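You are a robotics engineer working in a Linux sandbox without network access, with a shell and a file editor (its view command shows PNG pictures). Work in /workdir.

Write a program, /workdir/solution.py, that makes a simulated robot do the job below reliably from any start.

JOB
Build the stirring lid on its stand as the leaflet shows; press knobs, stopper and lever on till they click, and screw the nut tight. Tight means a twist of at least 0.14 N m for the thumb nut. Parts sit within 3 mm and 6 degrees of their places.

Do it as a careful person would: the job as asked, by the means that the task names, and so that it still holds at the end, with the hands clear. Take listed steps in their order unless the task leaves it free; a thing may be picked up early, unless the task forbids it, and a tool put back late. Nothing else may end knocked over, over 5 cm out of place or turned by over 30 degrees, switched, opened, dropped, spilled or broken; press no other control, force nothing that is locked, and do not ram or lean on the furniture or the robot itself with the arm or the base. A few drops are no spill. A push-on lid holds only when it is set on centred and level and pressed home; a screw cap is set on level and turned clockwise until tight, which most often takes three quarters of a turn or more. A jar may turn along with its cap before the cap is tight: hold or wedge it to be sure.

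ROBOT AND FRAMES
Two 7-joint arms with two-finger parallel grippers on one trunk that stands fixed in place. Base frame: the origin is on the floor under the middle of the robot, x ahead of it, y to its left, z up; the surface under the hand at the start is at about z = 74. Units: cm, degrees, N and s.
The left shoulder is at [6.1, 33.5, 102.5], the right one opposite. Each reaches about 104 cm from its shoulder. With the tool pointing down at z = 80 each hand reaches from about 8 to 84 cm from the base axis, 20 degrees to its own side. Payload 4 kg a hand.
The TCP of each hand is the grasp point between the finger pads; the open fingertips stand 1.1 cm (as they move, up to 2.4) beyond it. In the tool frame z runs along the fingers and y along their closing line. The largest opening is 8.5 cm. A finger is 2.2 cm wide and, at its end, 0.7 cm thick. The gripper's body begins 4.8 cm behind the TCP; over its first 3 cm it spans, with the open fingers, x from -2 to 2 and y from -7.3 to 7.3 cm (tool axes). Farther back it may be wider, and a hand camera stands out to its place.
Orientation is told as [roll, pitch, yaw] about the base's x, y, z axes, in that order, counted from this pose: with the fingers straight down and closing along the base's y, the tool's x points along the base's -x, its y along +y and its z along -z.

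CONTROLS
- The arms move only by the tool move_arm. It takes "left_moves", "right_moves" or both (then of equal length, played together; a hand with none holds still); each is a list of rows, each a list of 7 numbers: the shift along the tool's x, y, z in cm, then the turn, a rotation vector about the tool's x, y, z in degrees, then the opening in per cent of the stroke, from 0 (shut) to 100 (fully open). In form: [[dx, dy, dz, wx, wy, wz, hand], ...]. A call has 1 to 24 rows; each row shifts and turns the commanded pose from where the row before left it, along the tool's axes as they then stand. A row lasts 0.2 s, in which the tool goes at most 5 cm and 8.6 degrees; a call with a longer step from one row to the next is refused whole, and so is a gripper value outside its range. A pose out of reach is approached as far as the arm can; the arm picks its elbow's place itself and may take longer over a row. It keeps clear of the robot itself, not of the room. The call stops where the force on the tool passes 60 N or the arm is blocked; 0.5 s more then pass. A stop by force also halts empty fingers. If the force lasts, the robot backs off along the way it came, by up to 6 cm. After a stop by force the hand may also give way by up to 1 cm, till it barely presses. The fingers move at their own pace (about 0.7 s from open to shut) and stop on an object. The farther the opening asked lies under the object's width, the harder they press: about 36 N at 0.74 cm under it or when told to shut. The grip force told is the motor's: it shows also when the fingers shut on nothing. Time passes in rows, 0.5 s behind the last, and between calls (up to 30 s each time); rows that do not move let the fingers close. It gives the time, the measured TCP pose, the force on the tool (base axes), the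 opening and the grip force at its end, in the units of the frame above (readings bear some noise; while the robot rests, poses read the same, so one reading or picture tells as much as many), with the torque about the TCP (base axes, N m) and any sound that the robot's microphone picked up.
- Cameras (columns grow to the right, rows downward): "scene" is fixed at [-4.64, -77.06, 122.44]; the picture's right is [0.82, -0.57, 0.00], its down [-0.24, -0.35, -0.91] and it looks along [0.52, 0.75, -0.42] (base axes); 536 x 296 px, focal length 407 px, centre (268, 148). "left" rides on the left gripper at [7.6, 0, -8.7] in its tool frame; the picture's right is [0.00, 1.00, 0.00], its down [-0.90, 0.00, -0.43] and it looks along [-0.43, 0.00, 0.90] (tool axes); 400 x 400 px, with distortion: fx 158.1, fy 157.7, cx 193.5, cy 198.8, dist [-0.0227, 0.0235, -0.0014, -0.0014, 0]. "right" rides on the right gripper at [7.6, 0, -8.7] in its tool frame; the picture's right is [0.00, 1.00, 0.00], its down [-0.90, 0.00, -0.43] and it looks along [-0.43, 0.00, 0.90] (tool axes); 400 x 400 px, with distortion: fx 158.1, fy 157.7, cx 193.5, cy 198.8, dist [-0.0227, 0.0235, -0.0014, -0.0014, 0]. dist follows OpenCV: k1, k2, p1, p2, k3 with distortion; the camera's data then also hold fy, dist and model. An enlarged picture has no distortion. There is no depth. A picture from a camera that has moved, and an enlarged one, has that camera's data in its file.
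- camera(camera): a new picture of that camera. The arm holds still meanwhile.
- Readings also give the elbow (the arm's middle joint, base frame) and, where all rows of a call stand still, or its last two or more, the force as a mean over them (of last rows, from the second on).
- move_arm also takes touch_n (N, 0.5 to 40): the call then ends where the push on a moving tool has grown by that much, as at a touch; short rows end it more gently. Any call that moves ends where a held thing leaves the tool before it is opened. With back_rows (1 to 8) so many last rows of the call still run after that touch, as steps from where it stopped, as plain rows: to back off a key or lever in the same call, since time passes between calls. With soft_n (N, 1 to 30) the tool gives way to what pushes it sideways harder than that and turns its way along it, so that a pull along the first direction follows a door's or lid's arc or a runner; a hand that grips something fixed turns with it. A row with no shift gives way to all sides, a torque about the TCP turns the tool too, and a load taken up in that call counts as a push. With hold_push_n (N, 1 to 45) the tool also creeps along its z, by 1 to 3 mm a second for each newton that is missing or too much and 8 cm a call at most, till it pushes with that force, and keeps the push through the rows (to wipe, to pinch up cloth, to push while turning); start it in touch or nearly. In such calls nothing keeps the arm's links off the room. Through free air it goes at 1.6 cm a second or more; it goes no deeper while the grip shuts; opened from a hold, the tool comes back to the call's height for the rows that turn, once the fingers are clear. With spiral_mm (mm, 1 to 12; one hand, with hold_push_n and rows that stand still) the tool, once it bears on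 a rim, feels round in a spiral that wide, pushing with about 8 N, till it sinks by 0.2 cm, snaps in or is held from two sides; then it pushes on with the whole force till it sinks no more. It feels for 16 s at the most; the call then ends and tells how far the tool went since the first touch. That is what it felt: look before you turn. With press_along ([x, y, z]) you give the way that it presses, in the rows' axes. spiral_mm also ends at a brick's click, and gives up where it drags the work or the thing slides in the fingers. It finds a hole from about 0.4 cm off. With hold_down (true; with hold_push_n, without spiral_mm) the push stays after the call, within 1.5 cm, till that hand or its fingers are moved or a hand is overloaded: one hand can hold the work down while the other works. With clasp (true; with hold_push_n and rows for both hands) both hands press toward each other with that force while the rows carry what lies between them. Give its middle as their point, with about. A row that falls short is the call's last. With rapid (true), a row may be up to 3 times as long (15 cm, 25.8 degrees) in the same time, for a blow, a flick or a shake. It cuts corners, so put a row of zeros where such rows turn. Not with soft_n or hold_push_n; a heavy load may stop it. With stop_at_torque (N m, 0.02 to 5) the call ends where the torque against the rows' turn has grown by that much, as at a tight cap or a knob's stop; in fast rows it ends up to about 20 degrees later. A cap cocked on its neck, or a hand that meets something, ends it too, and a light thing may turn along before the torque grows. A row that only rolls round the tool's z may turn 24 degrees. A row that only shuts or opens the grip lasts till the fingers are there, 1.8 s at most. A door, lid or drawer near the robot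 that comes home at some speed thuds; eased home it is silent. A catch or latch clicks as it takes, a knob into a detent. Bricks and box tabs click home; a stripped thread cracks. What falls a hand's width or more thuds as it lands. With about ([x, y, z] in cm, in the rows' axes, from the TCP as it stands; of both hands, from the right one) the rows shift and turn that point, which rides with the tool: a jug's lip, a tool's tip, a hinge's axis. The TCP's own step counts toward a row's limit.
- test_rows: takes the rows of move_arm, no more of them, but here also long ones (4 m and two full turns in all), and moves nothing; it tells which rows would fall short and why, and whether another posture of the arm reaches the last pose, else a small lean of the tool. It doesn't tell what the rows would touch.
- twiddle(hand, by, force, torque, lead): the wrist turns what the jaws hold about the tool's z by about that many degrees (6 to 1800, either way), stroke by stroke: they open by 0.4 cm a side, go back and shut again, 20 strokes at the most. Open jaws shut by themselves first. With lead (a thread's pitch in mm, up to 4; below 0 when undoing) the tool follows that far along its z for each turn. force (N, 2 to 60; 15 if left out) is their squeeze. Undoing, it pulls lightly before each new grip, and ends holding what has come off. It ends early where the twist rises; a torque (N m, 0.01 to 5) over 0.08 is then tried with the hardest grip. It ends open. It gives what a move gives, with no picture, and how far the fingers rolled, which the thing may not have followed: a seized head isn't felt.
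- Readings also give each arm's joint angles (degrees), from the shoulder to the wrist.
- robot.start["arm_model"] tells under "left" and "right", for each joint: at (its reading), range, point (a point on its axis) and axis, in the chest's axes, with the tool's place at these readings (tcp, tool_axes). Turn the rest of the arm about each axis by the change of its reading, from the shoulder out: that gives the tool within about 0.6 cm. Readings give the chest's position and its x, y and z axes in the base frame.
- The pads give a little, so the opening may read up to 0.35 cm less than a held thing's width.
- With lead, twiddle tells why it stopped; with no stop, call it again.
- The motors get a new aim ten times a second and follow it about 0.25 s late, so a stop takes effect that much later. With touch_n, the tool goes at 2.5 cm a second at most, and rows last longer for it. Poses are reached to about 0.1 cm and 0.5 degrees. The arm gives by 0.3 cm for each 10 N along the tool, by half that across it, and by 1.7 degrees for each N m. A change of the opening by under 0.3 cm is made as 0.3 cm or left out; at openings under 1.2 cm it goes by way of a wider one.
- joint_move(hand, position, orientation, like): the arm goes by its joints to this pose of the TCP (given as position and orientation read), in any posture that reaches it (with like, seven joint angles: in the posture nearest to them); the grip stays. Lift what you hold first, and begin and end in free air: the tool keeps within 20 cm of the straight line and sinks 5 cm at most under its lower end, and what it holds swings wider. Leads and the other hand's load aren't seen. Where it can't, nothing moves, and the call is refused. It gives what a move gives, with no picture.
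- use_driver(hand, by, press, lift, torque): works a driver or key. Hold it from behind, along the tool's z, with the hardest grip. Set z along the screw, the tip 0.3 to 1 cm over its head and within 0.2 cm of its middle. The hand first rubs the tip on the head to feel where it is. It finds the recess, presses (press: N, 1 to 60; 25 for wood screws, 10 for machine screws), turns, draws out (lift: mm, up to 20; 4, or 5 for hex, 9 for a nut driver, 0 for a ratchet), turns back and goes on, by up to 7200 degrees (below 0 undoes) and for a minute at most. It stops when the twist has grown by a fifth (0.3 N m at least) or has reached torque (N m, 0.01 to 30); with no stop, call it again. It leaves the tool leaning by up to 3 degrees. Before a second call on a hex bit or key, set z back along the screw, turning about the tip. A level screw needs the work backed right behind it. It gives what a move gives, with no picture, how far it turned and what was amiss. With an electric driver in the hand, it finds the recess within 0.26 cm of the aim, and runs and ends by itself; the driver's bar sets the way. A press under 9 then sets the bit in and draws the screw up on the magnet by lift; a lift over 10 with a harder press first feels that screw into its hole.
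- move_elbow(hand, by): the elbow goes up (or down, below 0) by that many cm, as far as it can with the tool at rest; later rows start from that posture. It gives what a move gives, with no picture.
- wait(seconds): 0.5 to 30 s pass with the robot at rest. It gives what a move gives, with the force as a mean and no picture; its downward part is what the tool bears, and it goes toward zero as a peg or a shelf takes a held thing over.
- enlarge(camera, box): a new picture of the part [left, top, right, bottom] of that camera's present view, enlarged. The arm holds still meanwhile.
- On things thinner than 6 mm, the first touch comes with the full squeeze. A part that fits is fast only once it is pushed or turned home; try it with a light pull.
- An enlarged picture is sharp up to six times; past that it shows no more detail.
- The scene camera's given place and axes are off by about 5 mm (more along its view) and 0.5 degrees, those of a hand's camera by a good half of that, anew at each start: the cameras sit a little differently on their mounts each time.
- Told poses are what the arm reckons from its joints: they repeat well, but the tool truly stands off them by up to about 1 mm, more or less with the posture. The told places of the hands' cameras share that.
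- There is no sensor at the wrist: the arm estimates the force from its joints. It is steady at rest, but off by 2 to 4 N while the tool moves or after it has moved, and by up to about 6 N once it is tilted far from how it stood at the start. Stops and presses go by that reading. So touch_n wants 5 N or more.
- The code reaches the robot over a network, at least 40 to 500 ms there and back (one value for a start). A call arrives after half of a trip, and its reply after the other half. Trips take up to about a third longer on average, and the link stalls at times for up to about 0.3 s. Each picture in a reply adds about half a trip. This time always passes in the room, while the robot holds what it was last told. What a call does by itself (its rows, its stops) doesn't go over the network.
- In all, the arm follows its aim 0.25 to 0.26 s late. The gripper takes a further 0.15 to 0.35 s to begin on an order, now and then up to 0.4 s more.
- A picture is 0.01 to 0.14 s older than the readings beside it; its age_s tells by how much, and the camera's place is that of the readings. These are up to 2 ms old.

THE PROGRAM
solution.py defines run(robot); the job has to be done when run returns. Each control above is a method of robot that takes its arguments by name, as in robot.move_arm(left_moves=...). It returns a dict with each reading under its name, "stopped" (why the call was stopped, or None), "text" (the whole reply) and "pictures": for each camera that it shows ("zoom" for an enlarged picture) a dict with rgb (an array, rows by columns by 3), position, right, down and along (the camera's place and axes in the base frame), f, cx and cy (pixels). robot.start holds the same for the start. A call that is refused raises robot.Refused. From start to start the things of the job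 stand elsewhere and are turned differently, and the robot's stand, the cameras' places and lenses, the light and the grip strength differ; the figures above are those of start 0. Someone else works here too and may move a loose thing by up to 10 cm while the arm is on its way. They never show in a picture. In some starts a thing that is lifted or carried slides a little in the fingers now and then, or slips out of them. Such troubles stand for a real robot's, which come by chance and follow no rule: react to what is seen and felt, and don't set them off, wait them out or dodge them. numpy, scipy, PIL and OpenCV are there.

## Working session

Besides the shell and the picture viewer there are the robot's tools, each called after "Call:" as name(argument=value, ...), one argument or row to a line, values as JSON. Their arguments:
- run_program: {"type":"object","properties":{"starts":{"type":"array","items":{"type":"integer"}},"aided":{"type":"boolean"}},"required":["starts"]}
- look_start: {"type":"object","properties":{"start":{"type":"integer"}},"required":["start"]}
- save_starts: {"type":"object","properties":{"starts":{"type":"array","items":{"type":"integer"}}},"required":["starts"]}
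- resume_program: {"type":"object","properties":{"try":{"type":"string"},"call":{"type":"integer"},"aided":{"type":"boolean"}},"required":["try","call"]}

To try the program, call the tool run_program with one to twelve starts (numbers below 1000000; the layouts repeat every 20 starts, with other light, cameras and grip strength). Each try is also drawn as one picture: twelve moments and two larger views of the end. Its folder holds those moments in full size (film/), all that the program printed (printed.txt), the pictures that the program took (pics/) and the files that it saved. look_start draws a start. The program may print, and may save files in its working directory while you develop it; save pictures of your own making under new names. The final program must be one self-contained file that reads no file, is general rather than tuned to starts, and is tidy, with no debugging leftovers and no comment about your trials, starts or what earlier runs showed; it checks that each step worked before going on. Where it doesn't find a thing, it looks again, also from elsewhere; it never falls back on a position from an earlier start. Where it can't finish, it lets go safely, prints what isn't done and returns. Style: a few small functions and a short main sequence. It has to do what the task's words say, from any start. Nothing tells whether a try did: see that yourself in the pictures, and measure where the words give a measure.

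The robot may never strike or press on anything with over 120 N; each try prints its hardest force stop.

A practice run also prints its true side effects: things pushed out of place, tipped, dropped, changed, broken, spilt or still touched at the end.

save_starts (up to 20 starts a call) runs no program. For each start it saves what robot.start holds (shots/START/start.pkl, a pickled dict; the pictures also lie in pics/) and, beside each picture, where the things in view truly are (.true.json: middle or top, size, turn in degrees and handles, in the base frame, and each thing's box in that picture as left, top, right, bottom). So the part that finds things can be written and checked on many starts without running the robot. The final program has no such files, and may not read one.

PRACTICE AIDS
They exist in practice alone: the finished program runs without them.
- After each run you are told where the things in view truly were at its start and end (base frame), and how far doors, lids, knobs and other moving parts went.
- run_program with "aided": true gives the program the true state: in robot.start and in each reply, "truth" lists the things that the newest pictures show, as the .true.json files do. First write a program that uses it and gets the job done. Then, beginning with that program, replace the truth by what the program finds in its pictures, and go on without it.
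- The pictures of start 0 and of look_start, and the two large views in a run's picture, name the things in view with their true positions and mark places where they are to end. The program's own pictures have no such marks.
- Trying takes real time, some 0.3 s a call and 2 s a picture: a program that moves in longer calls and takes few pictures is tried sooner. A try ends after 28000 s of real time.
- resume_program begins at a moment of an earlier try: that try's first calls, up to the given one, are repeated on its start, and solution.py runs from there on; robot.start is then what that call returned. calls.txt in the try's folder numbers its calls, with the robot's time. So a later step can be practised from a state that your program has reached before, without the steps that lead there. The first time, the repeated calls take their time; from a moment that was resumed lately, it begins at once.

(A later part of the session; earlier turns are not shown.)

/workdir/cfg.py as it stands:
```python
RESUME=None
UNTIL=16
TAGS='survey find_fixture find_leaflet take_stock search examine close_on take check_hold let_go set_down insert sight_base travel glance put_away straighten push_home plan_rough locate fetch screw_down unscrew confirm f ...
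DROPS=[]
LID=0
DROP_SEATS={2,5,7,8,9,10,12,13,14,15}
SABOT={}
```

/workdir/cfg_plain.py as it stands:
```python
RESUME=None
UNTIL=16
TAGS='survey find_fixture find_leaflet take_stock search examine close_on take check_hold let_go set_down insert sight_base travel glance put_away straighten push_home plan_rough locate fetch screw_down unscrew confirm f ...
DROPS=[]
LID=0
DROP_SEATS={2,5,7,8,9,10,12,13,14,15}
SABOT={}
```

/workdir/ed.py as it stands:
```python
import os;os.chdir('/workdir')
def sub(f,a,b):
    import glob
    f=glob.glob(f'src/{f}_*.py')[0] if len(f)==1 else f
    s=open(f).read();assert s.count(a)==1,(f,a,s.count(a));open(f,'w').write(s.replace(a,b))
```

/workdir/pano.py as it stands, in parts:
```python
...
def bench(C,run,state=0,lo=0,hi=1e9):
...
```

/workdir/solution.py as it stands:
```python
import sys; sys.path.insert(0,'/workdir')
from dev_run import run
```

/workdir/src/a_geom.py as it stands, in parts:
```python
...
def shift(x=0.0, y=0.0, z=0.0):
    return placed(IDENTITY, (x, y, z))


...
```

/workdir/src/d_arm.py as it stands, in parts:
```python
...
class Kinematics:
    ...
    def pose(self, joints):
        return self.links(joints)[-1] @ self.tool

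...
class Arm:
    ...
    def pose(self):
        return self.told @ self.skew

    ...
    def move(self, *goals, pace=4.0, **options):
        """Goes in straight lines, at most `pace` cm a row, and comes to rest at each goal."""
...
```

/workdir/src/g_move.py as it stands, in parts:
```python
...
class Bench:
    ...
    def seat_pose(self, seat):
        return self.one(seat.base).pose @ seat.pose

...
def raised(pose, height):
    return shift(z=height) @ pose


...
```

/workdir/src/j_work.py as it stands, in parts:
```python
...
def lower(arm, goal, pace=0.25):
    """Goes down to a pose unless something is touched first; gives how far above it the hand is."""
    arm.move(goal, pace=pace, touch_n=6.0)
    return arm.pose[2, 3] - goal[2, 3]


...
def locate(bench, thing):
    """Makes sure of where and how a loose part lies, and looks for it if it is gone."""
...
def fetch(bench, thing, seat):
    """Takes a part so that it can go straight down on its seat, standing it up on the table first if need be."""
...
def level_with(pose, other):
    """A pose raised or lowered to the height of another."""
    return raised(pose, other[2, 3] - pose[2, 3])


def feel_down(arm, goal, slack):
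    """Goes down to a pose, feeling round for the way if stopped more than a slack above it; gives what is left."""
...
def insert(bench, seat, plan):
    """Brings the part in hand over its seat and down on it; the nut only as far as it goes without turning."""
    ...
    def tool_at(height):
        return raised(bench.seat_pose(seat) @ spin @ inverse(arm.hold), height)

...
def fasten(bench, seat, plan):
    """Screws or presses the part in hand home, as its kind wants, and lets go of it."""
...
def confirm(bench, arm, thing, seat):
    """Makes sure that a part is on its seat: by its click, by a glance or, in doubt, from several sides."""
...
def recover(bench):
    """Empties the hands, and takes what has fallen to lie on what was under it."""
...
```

```bash
cd /workdir; python - <<'EOF'
from ed import sub
sub('j',"short = feel_down(arm, level_with(arm.pose, tool_at(0.0)), 0.45)","short = feel_down(arm, level_with(arm.pose, tool_at(0.0)), 0.07 if seat.kind is SHUTTER else 0.45)")
sub('j',"SEAT_OF[kind]) < 0.4:","SEAT_OF[kind]) < 0.5:")
EOF
cp cfg_plain.py cfg.py; cat >> cfg.py <<'EOF'
RESUME=('052_start58',7)
UNTIL=8
EOF
```

```text
(no output)
```

Call:
resume_program(
  try="052_start58",
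  call=431,
  aided=true,
)

```text
start 58: the program ran to its end; ended at 860 s after 39 calls; force stops 0; side effects: none; picture: runs/054_start58/film.png
truly, at the start (base frame, cm): stirring paddle middle [54.6, 30.3, 81.9], turned -81.0 degrees; pouring lid middle [41.9, 33.8, 76.6], turned -81.0 degrees; spout shutter middle [53.4, -13.5, 76.4], turned 174.0 degrees; link frame middle [53.0, 41.0, 76.3], turned -81.0 degrees; shaft seal middle [53.0, -25.9, 75.6], turned 7.0 degrees; long spring middle [42.9, -8.4, 76.1], turned 89.0 degrees; thrust washer middle [52.4, -7.7, 76.1], turned -90.0 degrees; drive bar middle [57.4, -10.0, 75.7], turned -90.0 degrees; clamp knob middle [41.8, -2.2, 75.0], turned 90.0 degrees; clamp knob middle [41.4, -12.9, 76.2], turned -90.0 degrees; clamp knob middle [49.1, -21.4, 75.9], turned 172.0 degrees; clamp knob middle [36.5, -20.3, 75.0], turned -143.0 degrees; vent stopper middle [60.9, -10.3, 74.6], turned -17.0 degrees; thumb lever middle [57.4, -21.0, 76.7], turned -90.0 degrees; thumb nut middle [33.5, -25.5, 74.8], turned 75.0 degrees; small parts board middle [48.9, -15.5, 75.2], turned -90.0 degrees
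truly, at the end (base frame, cm): stirring paddle middle [53.0, 9.0, 81.8], turned -91.0 degrees; pouring lid middle [53.0, 6.3, 82.9], turned -90.0 degrees; spout shutter middle [53.1, 13.1, 84.5], turned 89.0 degrees; short spring middle [53.9, -18.9, 75.8], turned 155.0 degrees; link frame middle [53.0, 41.0, 76.3], turned -81.0 degrees; shaft seal middle [53.0, -25.9, 75.6], turned 7.0 degrees; long spring middle [42.9, -8.4, 76.1], turned 89.0 degrees; thrust washer middle [52.4, -7.7, 76.1], turned -90.0 degrees; drive bar middle [57.4, -10.0, 75.7], turned -90.0 degrees; clamp knob middle [56.8, 12.0, 83.8], turned 41.0 degrees; clamp knob middle [49.2, 12.0, 83.8], turned -89.0 degrees; clamp knob middle [49.2, 6.0, 83.8], turned 176.0 degrees; clamp knob middle [56.8, 6.0, 83.8], turned -59.0 degrees; vent stopper middle [56.6, 9.0, 83.9], turned -91.0 degrees; thumb lever middle [57.4, -21.0, 76.7], turned -90.0 degrees; thumb nut middle [33.5, -25.5, 74.8], turned 75.0 degrees
```

```bash
cd /workdir; r=$(ls runs | tail -1); sed -n '/^463 /,$p' runs/$r/calls.log | cut -c1-400
```

```text
463 let_go move_arm r=(1,[0.0,0.0,0.0,0.0,0.0,0.0],28.2) -> [53.05,13.12,86.3] [-0.1,-0.1,-90.6] [-0.3,-0.6,2.1] 2.4 
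464 let_go move_arm r=(5,[-0.01,-0.01,-4.0,0.0,0.0,0.0],28.2) -> [53.06,13.11,90.39] [-0.1,-0.1,-90.6] [0.5,-0.2,0.4] 2.4 
465 sight_base enlarge camera=right box=[123,178,261,316] 0.5s
   fit lid 0.74 [53.01  6.35 82.91] t0.0 y-90.2 moved [-0.02  0.01  0.  ] ERR [0.01 0.05 0.01] true t0 y-90
466 glance enlarge camera=right box=[157,175,224,241] 0.5s
   refit shutter 0.69 [53.05 13.13 84.66] t0.0 y-91.0 moved [0.01 0.03 0.  ] ERR [-0.05  0.03  0.16] true t0 y89
STATE 8 call 466 cpu 4
467  move_arm r=(2,[-0.0,-0.0,-1.5,0.0,0.0,0.0],28.2) -> [53.06,13.08,91.83] [-0.1,-0.1,-90.6] [0.0,-0.2,0.9] 2.4 
468  joint_move hand=right -> [57.31,-22.75,105.56] [0.5,-0.4,-124.6] [2.1,-0.4,1.3] 2.4 
469  joint_move hand=right -> [37.94,-45.96,112.04] [0.1,0.0,-159.7] [1.6,-0.4,1.1] 2.4 
470  move_arm r=(2,[0.04,0.06,0.01,0.12,0.03,0.47],28.2) -> [38.04,-46.02,112.05] [0.1,0.0,-160.6] [1.6,-0.8,0.8] 2.4 
cpu 4
```

```bash
cd /workdir; cat >> sabot.py <<'EOF'
def biased_shutter(C,b,r):
    t=b.one(C.SHUTTER);C.locate(b,t);s=C.SEATS[7]
    for bx,by in ((.12,0),(-.12,0),(.2,0),(-.2,.05),(.07,-.1),(-.07,.1),(.28,0),(-.28,0)):
        q=s._replace(pose=C.shift(bx,by)@s.pose)
        try:
            plan=C.fetch(b,t,q);C.insert(b,q,plan);C.fasten(b,q,plan);C.confirm(b,plan.arm,t,s)
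        except C.Trouble as e: print('trouble',e);C.recover(b);C.locate(b,t)
        T={x['name']:x for x in r.last['truth']};x=T.get('spout shutter');l=T.get('pouring lid')
        print('BIAS',bx,by,x and (x['centre'],x['tilt'],x['yaw']),l and (l['centre'],l['yaw']))
EOF
cp cfg_plain.py cfg.py; cat >> cfg.py <<'EOF'
RESUME=('052_start58',7)
import sabot
EXP=sabot.biased_shutter
EOF
```

```text
(no output)
```

Call:
resume_program(
  try="052_start58",
  call=431,
  aided=true,
)

```text
start 58: the program ran to its end; ended at 1190 s after 209 calls; force stops 0; side effects: none; picture: runs/055_start58/film.png
truly, at the start (base frame, cm): stirring paddle middle [54.6, 30.3, 81.9], turned -81.0 degrees; pouring lid middle [41.9, 33.8, 76.6], turned -81.0 degrees; spout shutter middle [53.4, -13.5, 76.4], turned 174.0 degrees; link frame middle [53.0, 41.0, 76.3], turned -81.0 degrees; shaft seal middle [53.0, -25.9, 75.6], turned 7.0 degrees; long spring middle [42.9, -8.4, 76.1], turned 89.0 degrees; thrust washer middle [52.4, -7.7, 76.1], turned -90.0 degrees; drive bar middle [57.4, -10.0, 75.7], turned -90.0 degrees; clamp knob middle [41.8, -2.2, 75.0], turned 90.0 degrees; clamp knob middle [41.4, -12.9, 76.2], turned -90.0 degrees; clamp knob middle [49.1, -21.4, 75.9], turned 172.0 degrees; clamp knob middle [36.5, -20.3, 75.0], turned -143.0 degrees; vent stopper middle [60.9, -10.3, 74.6], turned -17.0 degrees; thumb lever middle [57.4, -21.0, 76.7], turned -90.0 degrees; thumb nut middle [33.5, -25.5, 74.8], turned 75.0 degrees; small parts board middle [48.9, -15.5, 75.2], turned -90.0 degrees
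truly, at the end (base frame, cm): stirring paddle middle [52.8, 9.0, 81.8], turned -91.0 degrees; pouring lid middle [52.9, 6.3, 82.9], turned -88.0 degrees; spout shutter middle [52.6, 13.0, 84.5], turned 92.0 degrees; short spring middle [53.9, -18.9, 75.8], turned 155.0 degrees; link frame middle [53.0, 41.0, 76.3], turned -81.0 degrees; shaft seal middle [53.0, -25.9, 75.6], turned 7.0 degrees; long spring middle [42.9, -8.4, 76.1], turned 89.0 degrees; thrust washer middle [52.4, -7.7, 76.1], turned -90.0 degrees; drive bar middle [57.4, -10.0, 75.7], turned -90.0 degrees; clamp knob middle [56.5, 12.1, 83.8], turned 43.0 degrees; clamp knob middle [48.9, 11.9, 83.8], turned -87.0 degrees; clamp knob middle [49.1, 5.9, 83.8], turned 178.0 degrees; clamp knob middle [56.7, 6.1, 83.8], turned -57.0 degrees; vent stopper middle [56.4, 9.1, 83.9], turned -89.0 degrees; thumb lever middle [57.4, -21.0, 76.7], turned -90.0 degrees; thumb nut middle [33.5, -25.5, 74.8], turned 75.0 degrees
BIAS 0.12 0 ([52.7, 13.2, 84.5], 0, 90.0) ([52.9, 6.4, 82.9], -88.0)
BIAS -0.12 0 ([52.8, 13.3, 84.5], 0, 91.0) ([52.9, 6.5, 82.9], -89.0)
BIAS 0.2 0 ([52.6, 13.1, 84.5], 0, 91.0) ([52.9, 6.3, 82.9], -88.0)
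BIAS -0.2 0.05 ([53.0, 13.3, 84.5], 0, 90.0) ([52.9, 6.5, 82.9], -90.0)
BIAS 0.07 -0.1 ([53.0, 13.3, 84.5], 0, 90.0) ([52.9, 6.5, 82.9], -90.0)
BIAS -0.07 0.1 ([52.7, 13.4, 84.7], 4, 90.0) ([52.8, 6.4, 82.9], -89.0)
BIAS 0.28 0 ([52.6, 13.1, 84.5], 0, 92.0) ([52.9, 6.4, 82.9], -88.0)
BIAS -0.28 0 ([52.6, 13.0, 84.5], 0, 92.0) ([52.9, 6.3, 82.9], -88.0)
```

```bash
cd /workdir; r=$(ls runs | tail -1); cat runs/$r/printed.txt; grep -E "spiral|lower|TROUBLE" runs/$r/calls.log | sed 's/press_along=[^ ]*//' | cut -c1-330
```

```text
BIAS 0.12 0 ([52.7, 13.2, 84.5], 0, 90.0) ([52.9, 6.4, 82.9], -88.0)
BIAS -0.12 0 ([52.8, 13.3, 84.5], 0, 91.0) ([52.9, 6.5, 82.9], -89.0)
BIAS 0.2 0 ([52.6, 13.1, 84.5], 0, 91.0) ([52.9, 6.3, 82.9], -88.0)
BIAS -0.2 0.05 ([53.0, 13.3, 84.5], 0, 90.0) ([52.9, 6.5, 82.9], -90.0)
BIAS 0.07 -0.1 ([53.0, 13.3, 84.5], 0, 90.0) ([52.9, 6.5, 82.9], -90.0)
BIAS -0.07 0.1 ([52.7, 13.4, 84.7], 4, 90.0) ([52.8, 6.4, 82.9], -89.0)
BIAS 0.28 0 ([52.6, 13.1, 84.5], 0, 92.0) ([52.9, 6.4, 82.9], -88.0)
BIAS -0.28 0 ([52.6, 13.0, 84.5], 0, 92.0) ([52.9, 6.3, 82.9], -88.0)
   lower -0.07
   lower 0.11
   lower 0.10
467 insert move_arm l=(3,[0.0,0.0,0.0,0.0,0.0,0.0],0.0) hold_push_n=8.0  spiral_mm=4.0 -> [52.61,13.34,86.3] [-1.1,0.3,89.6] [-0.1,-1.5,-0.8] 1.2 stopped in row 3 (left hand): it sank and bears again, or is held from two sides; the commanded pose is now the measured one the left tool went since the first touch: [-0.49, 0.3, -0.1
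   lower -0.04
   lower -0.06
   lower 0.20
   lower 0.20
490 insert move_arm l=(3,[0.0,0.0,0.0,0.0,0.0,0.0],0.0) hold_push_n=8.0  spiral_mm=4.0 -> [52.69,13.99,86.32] [-1.1,0.4,91.1] [-2.9,-1.1,8.2] 1.2  the left tool went since the first touch: [-0.01, 0.02, -0.21]
   lower 0.01
   lower -0.05
   lower 0.20
   lower 0.19
513 insert move_arm l=(3,[0.0,0.0,0.0,0.0,0.0,0.0],0.0) hold_push_n=8.0  spiral_mm=4.0 -> [52.57,13.72,86.32] [-0.3,-0.1,91.2] [0.6,-1.4,7.6] 1.2  the left tool went since the first touch: [-0.22, -0.03, -0.2]
   lower -0.01
   lower -0.01
   lower 0.20
   lower 0.19
536 insert move_arm l=(3,[0.0,0.0,0.0,0.0,0.0,0.0],0.0) hold_push_n=8.0  spiral_mm=4.0 -> [53.04,13.87,86.42] [0.0,0.9,89.7] [-0.5,-1.1,0.5] 1.2 stopped in row 3 (left hand): it sank and bears again, or is held from two sides; the commanded pose is now the measured one the left tool went since the first touch: [0.28, 0.04, -0.18
   lower 0.02
   lower 0.04
   lower 0.04
   lower -0.01
   lower -0.03
   lower 0.20
   lower 0.20
580 insert move_arm l=(3,[0.0,0.0,0.0,0.0,0.0,0.0],0.0) hold_push_n=8.0  spiral_mm=4.0 -> [52.63,13.49,86.54] [-0.7,0.4,89.9] [5.9,-2.1,5.3] 1.2  the left tool went since the first touch: [-0.49, 0.07, 0.01]
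   lower 0.19
   lower -0.04
   lower 0.18
   lower 0.18
612 insert move_arm l=(3,[0.0,0.0,0.0,0.0,0.0,0.0],0.0) hold_push_n=8.0  spiral_mm=4.0 -> [52.49,13.94,86.23] [-1.1,0.0,91.4] [10.8,-0.4,5.7] 1.2  the left tool went since the first touch: [-0.25, 0.27, -0.28]
   lower -0.10
   lower -0.02
   lower 0.21
   lower 0.20
635 insert move_arm l=(3,[0.0,0.0,0.0,0.0,0.0,0.0],0.0) hold_push_n=8.0  spiral_mm=4.0 -> [52.57,13.66,86.37] [-0.8,0.6,91.6] [-1.2,-0.9,7.9] 1.2  the left tool went since the first touch: [-0.05, -0.41, -0.21]
   lower 0.00
```

```bash
cd /workdir; python - <<'EOF'
from ed import sub
sub('j',"short = feel_down(arm, level_with(arm.pose, tool_at(0.0)), 0.07 if seat.kind is SHUTTER else 0.45)","short = feel_down(arm, level_with(arm.pose, tool_at(0.0)), 0.45)")
sub('j','''def screw_down(arm):''','''def nestle(arm, seat_pose):
    """Sets the shutter down a little ahead or behind for as long as it rides on the low end wall of its pocket."""
    goal = raised(arm.pose, seat_pose[2, 3] - (arm.pose @ arm.hold)[2, 3])
    for ahead in (0.12, -0.12, 0.24, -0.24, 0.0):
        if arm.pose[2, 3] < goal[2, 3] + 0.07:
            return
        spot = shift(*(ahead * seat_pose[:3, 0])) @ goal
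        arm.move(raised(arm.pose, 0.3), raised(spot, 0.4), pace=0.5)
        lower(arm, spot, 0.15)


def screw_down(arm):''')
sub('j','''    """Screws or presses the part in hand home, as its kind wants, and lets go of it."""
    arm = plan.arm
''','''    """Nestles, screws or presses the part in hand home, as its kind wants, and lets go of it."""
    arm = plan.arm
    if seat.kind is SHUTTER:
        nestle(arm, bench.seat_pose(seat))
''')
EOF
```

```text
(no output)
```

Call:
resume_program(
  try="052_start58",
  call=431,
  aided=true,
)

```text
start 58: the program ran to its end; ended at 1100 s after 213 calls; force stops 0; side effects: none; picture: runs/056_start58/film.png
truly, at the start (base frame, cm): stirring paddle middle [54.6, 30.3, 81.9], turned -81.0 degrees; pouring lid middle [41.9, 33.8, 76.6], turned -81.0 degrees; spout shutter middle [53.4, -13.5, 76.4], turned 174.0 degrees; link frame middle [53.0, 41.0, 76.3], turned -81.0 degrees; shaft seal middle [53.0, -25.9, 75.6], turned 7.0 degrees; long spring middle [42.9, -8.4, 76.1], turned 89.0 degrees; thrust washer middle [52.4, -7.7, 76.1], turned -90.0 degrees; drive bar middle [57.4, -10.0, 75.7], turned -90.0 degrees; clamp knob middle [41.8, -2.2, 75.0], turned 90.0 degrees; clamp knob middle [41.4, -12.9, 76.2], turned -90.0 degrees; clamp knob middle [49.1, -21.4, 75.9], turned 172.0 degrees; clamp knob middle [36.5, -20.3, 75.0], turned -143.0 degrees; vent stopper middle [60.9, -10.3, 74.6], turned -17.0 degrees; thumb lever middle [57.4, -21.0, 76.7], turned -90.0 degrees; thumb nut middle [33.5, -25.5, 74.8], turned 75.0 degrees; small parts board middle [48.9, -15.5, 75.2], turned -90.0 degrees
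truly, at the end (base frame, cm): stirring paddle middle [52.9, 9.1, 81.8], turned -90.0 degrees; pouring lid middle [52.9, 6.5, 82.9], turned -91.0 degrees; spout shutter middle [53.1, 13.3, 84.5], turned 89.0 degrees; short spring middle [53.9, -18.9, 75.8], turned 155.0 degrees; link frame middle [53.0, 41.0, 76.3], turned -81.0 degrees; shaft seal middle [53.0, -25.9, 75.6], turned 7.0 degrees; long spring middle [42.9, -8.4, 76.1], turned 89.0 degrees; thrust washer middle [52.4, -7.7, 76.1], turned -90.0 degrees; drive bar middle [57.4, -10.0, 75.7], turned -90.0 degrees; clamp knob middle [56.8, 12.0, 83.8], turned 40.0 degrees; clamp knob middle [49.2, 12.2, 83.8], turned -90.0 degrees; clamp knob middle [49.1, 6.2, 83.8], turned 175.0 degrees; clamp knob middle [56.7, 6.0, 83.8], turned -60.0 degrees; vent stopper middle [56.6, 9.0, 83.9], turned -92.0 degrees; thumb lever middle [57.4, -21.0, 76.7], turned -90.0 degrees; thumb nut middle [33.5, -25.5, 74.8], turned 75.0 degrees
BIAS 0.12 0 ([53.0, 12.8, 84.7], 4, 91.0) ([53.0, 6.3, 82.9], -90.0)
BIAS -0.12 0 ([53.0, 13.1, 84.6], 4, 90.0) ([53.0, 6.3, 82.9], -90.0)
BIAS 0.2 0 ([53.1, 12.9, 84.7], 4, 89.0) ([53.0, 6.3, 82.9], -90.0)
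BIAS -0.2 0.05 ([53.2, 13.1, 84.6], 4, 89.0) ([53.0, 6.4, 82.9], -91.0)
BIAS 0.07 -0.1 ([53.1, 13.1, 84.5], 0, 89.0) ([52.9, 6.4, 82.9], -91.0)
BIAS -0.07 0.1 ([53.2, 13.2, 84.5], 0, 89.0) ([53.0, 6.4, 82.9], -91.0)
BIAS 0.28 0 ([53.1, 12.9, 84.5], 0, 89.0) ([52.9, 6.2, 82.9], -91.0)
BIAS -0.28 0 ([53.1, 13.3, 84.5], 0, 89.0) ([52.9, 6.5, 82.9], -91.0)
```

```bash
cd /workdir; r=$(ls runs | tail -1); grep -E "spiral|lower|TROUBLE|refit shutter" runs/$r/calls.log | sed 's/press_along=[^ ]*//' | cut -c1-130
```

```text
   refit shutter 0.83 [ 53.36 -13.35  76.48] t0.0 y-5.9 moved [-0.04  0.09 -0.  ] ERR [-0.04  0.15  0.08] true t0 y174
   lower -0.09
   lower 0.09
   lower 0.09
   lower 0.07
   refit shutter 0.50 [53.   13.01 84.66] t0.0 y-90.3 moved [-0.01 -0.16  0.  ] ERR [-0.    0.21 -0.04] true t4 y91
   refit shutter 0.63 [52.99 12.91 84.66] t4.4 y-89.4 moved [-0.02 -0.25 -0.  ] ERR [-0.01  0.11 -0.04] true t4 y91
   refit shutter 0.63 [53.   12.98 84.66] t0.0 y-90.0 moved [-0.01 -0.18  0.  ] ERR [-0.    0.18 -0.04] true t4 y91
   lower 0.03
   lower -0.03
   lower -0.02
   refit shutter 0.62 [52.98 13.2  84.66] t0.0 y-92.0 moved [-0.    0.02  0.  ] ERR [-0.02  0.1   0.06] true t4 y90
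   refit shutter 0.59 [52.99 13.21 84.66] t0.0 y-92.0 moved [0.   0.03 0.  ] ERR [-0.01  0.11  0.06] true t4 y90
   lower 0.00
   lower 0.01
   lower 0.02
   refit shutter 0.56 [53.03 13.02 84.66] t0.0 y-88.7 moved [-0.   -0.16  0.  ] ERR [-0.07  0.12 -0.04] true t4 y89
   refit shutter 0.59 [53.05 13.02 84.66] t0.0 y-93.3 moved [ 0.02 -0.15  0.  ] ERR [-0.05  0.12 -0.04] true t4 y89
   lower -0.10
   lower 0.18
   lower 0.17
   lower 0.02
   refit shutter 0.67 [53.17 13.2  84.66] t0.0 y-92.2 moved [ 0.05 -0.    0.  ] ERR [-0.03  0.1   0.06] true t4 y89
   refit shutter 0.62 [53.17 13.18 84.66] t0.0 y-91.7 moved [ 0.05 -0.02  0.  ] ERR [-0.03  0.08  0.06] true t4 y89
   lower -0.02
   lower 0.01
   lower 0.03
   refit shutter 0.70 [53.05 13.19 84.66] t0.0 y-91.7 moved [-0.06 -0.04  0.  ] ERR [-0.05  0.09  0.16] true t0 y89
   refit shutter 0.77 [53.06 13.17 84.66] t0.0 y-91.4 moved [-0.06 -0.05  0.  ] ERR [-0.04  0.07  0.16] true t0 y89
   lower 0.01
   lower 0.21
   lower 0.01
   refit shutter 0.71 [53.16 13.2  84.66] t0.0 y-91.3 moved [ 0.04 -0.   -0.  ] ERR [-0.04  0.    0.16] true t0 y89
   refit shutter 0.67 [53.2  13.2  84.66] t0.0 y88.2 moved [ 0.08 -0.01 -0.  ] ERR [-0.   -0.    0.16] true t0 y89
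   lower -0.02
   lower 0.18
   lower 0.18
   lower 0.17
   lower 0.18
   lower 0.02
   refit shutter 0.68 [53.06 12.98 84.66] t0.0 y-92.0 moved [ 0.05 -0.08  0.  ] ERR [-0.04  0.08  0.16] true t0 y89
   refit shutter 0.70 [53.08 13.01 84.66] t0.0 y-91.7 moved [ 0.07 -0.05  0.  ] ERR [-0.02  0.11  0.16] true t0 y89
   lower 0.05
   lower 0.19
   lower 0.18
   lower 0.20
   lower 0.21
   lower 0.19
   lower 0.02
   refit shutter 0.72 [53.15 13.33 84.66] t0.0 y-91.5 moved [ 0.05  0.02 -0.  ] ERR [0.05 0.03 0.16] true t0 y89
```

```bash
cd /workdir; python - <<'EOF'
from ed import sub
import re
s=open('src/j_work.py').read();a=s.index('def nestle');b=s.index('def screw_down')
sub('j',s[a:b],'''def nestle(arm, seat_pose):
    """If the shutter rides on the low end wall of its pocket, sets it down ahead and behind until it sinks in."""
    if (arm.pose @ arm.hold)[2, 3] > seat_pose[2, 3] + 0.05:
        sunk = raised(arm.pose, -0.2)
        for ahead in (0.12, -0.12, 0.24, -0.24, 0.0):
            spot = shift(*(ahead * seat_pose[:3, 0])) @ sunk
            arm.move(raised(arm.pose, 0.3), raised(spot, 0.5), pace=0.5)
            if lower(arm, spot, 0.15) < 0.09:
                return


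''')
EOF
```

```text
(no output)
```

Call:
resume_program(
  try="052_start58",
  call=431,
  aided=true,
)

```text
start 58: the program ran to its end; ended at 1144 s after 241 calls; force stops 0; side effects: none; picture: runs/057_start58/film.png
truly, at the start (base frame, cm): stirring paddle middle [54.6, 30.3, 81.9], turned -81.0 degrees; pouring lid middle [41.9, 33.8, 76.6], turned -81.0 degrees; spout shutter middle [53.4, -13.5, 76.4], turned 174.0 degrees; link frame middle [53.0, 41.0, 76.3], turned -81.0 degrees; shaft seal middle [53.0, -25.9, 75.6], turned 7.0 degrees; long spring middle [42.9, -8.4, 76.1], turned 89.0 degrees; thrust washer middle [52.4, -7.7, 76.1], turned -90.0 degrees; drive bar middle [57.4, -10.0, 75.7], turned -90.0 degrees; clamp knob middle [41.8, -2.2, 75.0], turned 90.0 degrees; clamp knob middle [41.4, -12.9, 76.2], turned -90.0 degrees; clamp knob middle [49.1, -21.4, 75.9], turned 172.0 degrees; clamp knob middle [36.5, -20.3, 75.0], turned -143.0 degrees; vent stopper middle [60.9, -10.3, 74.6], turned -17.0 degrees; thumb lever middle [57.4, -21.0, 76.7], turned -90.0 degrees; thumb nut middle [33.5, -25.5, 74.8], turned 75.0 degrees; small parts board middle [48.9, -15.5, 75.2], turned -90.0 degrees
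truly, at the end (base frame, cm): stirring paddle middle [53.0, 9.0, 81.8], turned -91.0 degrees; pouring lid middle [52.9, 6.4, 82.9], turned -92.0 degrees; spout shutter middle [53.2, 13.1, 84.5], turned 88.0 degrees; short spring middle [53.9, -18.9, 75.8], turned 155.0 degrees; link frame middle [53.0, 41.0, 76.3], turned -81.0 degrees; shaft seal middle [53.0, -25.9, 75.6], turned 7.0 degrees; long spring middle [42.9, -8.4, 76.1], turned 89.0 degrees; thrust washer middle [52.4, -7.7, 76.1], turned -90.0 degrees; drive bar middle [57.4, -10.0, 75.7], turned -90.0 degrees; clamp knob middle [56.9, 11.9, 83.8], turned 39.0 degrees; clamp knob middle [49.3, 12.1, 83.8], turned -91.0 degrees; clamp knob middle [49.1, 6.1, 83.8], turned 175.0 degrees; clamp knob middle [56.7, 5.9, 83.8], turned -61.0 degrees; vent stopper middle [56.6, 8.9, 83.9], turned -93.0 degrees; thumb lever middle [57.4, -21.0, 76.7], turned -90.0 degrees; thumb nut middle [33.5, -25.5, 74.8], turned 75.0 degrees
BIAS 0.12 0 ([53.2, 13.1, 84.5], 0, 89.0) ([53.0, 6.4, 82.9], -91.0)
BIAS -0.12 0 ([53.2, 13.1, 84.5], 0, 88.0) ([52.9, 6.4, 82.9], -92.0)
BIAS 0.2 0 ([53.2, 13.2, 84.5], 0, 88.0) ([52.9, 6.4, 82.9], -92.0)
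BIAS -0.2 0.05 ([53.2, 13.3, 84.7], 4, 88.0) ([52.9, 6.4, 82.9], -92.0)
BIAS 0.07 -0.1 ([53.1, 13.1, 84.5], 0, 88.0) ([52.9, 6.4, 82.9], -92.0)
BIAS -0.07 0.1 ([53.2, 13.2, 84.5], 0, 89.0) ([52.9, 6.4, 82.9], -92.0)
BIAS 0.28 0 ([53.2, 13.1, 84.5], 0, 88.0) ([52.9, 6.4, 82.9], -92.0)
BIAS -0.28 0 ([53.2, 13.1, 84.5], 0, 88.0) ([52.9, 6.4, 82.9], -92.0)
```

```bash
cd /workdir; r=$(ls runs | tail -1); grep -E "spiral|lower|TROUBLE|refit shutter" runs/$r/calls.log | sed 's/press_along=[^ ]*//' | cut -c1-130 | sed 's/\[.*true/true/' | tr '\n' ';' | sed 's/  */ /g'
```

```text
 refit shutter 0.78 true t0 y174; lower -0.05; lower 0.11; lower 0.11; lower 0.20; lower 0.21; lower 0.21; lower 0.02; refit shutter 0.68 true t0 y89; refit shutter 0.68 true t0 y89; lower -0.04; lower 0.20; lower 0.20; lower 0.02; refit shutter 0.68 true t0 y88; refit shutter 0.73 true t0 y88; lower -0.07; lower 0.19; lower 0.18; lower 0.22; lower 0.20; lower 0.36; lower 0.05; refit shutter 0.66 true t0 y88; refit shutter 0.66 true t0 y88; lower -0.01; lower 0.16; lower 0.15; lower 0.20; lower 0.21; lower 0.22; lower 0.22; lower 0.21; refit shutter 0.69 true t4 y88; refit shutter 0.67 true t4 y88; refit shutter 0.70 true t4 y88; lower -0.04; lower 0.15; lower 0.14; lower 0.19; lower 0.05; refit shutter 0.74 true t0 y88; refit shutter 0.72 true t0 y88; lower -0.01; lower 0.03; lower 0.04; refit shutter 0.68 true t0 y89; refit shutter 0.67 true t0 y89; lower 0.00; lower 0.21; lower 0.20; lower 0.18; lower 0.20; lower 0.19; lower 0.03; refit shutter 0.71 true t0 y88; refit shutter 0.69 true t0 y88; lower -0.03; lower 0.19; lower 0.17; lower 0.21; lower 0.21; lower 0.02; refit shutter 0.65 true t0 y88;
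```

```bash
cd /workdir; python - <<'EOF'
from ed import sub
sub('j',"(0.12, -0.12, 0.24, -0.24, 0.0)","(0.08, -0.08, 0.16, -0.16, 0.24, -0.24, 0.0)")
EOF
cp cfg_plain.py cfg.py; awk 'length>120' src/*.py; cat src/*.py > solution.py; python -c "import solution"; python -m pyflakes solution.py 2>&1 | head; cp solution.py bak/solution_058.py; cp -r src bak/src_058; sed -n 1,40p solution.py
```

```text
python3.13: No module named pyflakes
"""Builds the stirring lid on its stand, step by step as the leaflet shows.

Every part is found in the hand cameras by matching its shape, is stood upright where need be, is
measured again in the fingers, is set in its place by feel, and is looked at once more when let go.
Lengths are in cm, angles in degrees, and poses are 4 x 4 matrices in the base frame.
"""
import collections
import contextlib
import functools
import itertools

import cv2
import numpy as np
from scipy.spatial.transform import Rotation

X, Y, Z = np.eye(3)
IDENTITY = np.eye(4)


class Trouble(Exception):
    """A step did not work as it should."""


class Refusal(Trouble):
    """The robot would not do what it was asked."""


class Defeat(Exception):
    """A step has failed so often that the job is given up."""


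# ------------------------------------------------------------------------------------------ poses

def shift(x=0.0, y=0.0, z=0.0):
    return placed(IDENTITY, (x, y, z))


def turn(axis, degrees=1.0):
    pose = IDENTITY.copy()
    pose[:3, :3] = cv2.Rodrigues(np.radians(degrees) * np.asarray(axis, float))[0]
```

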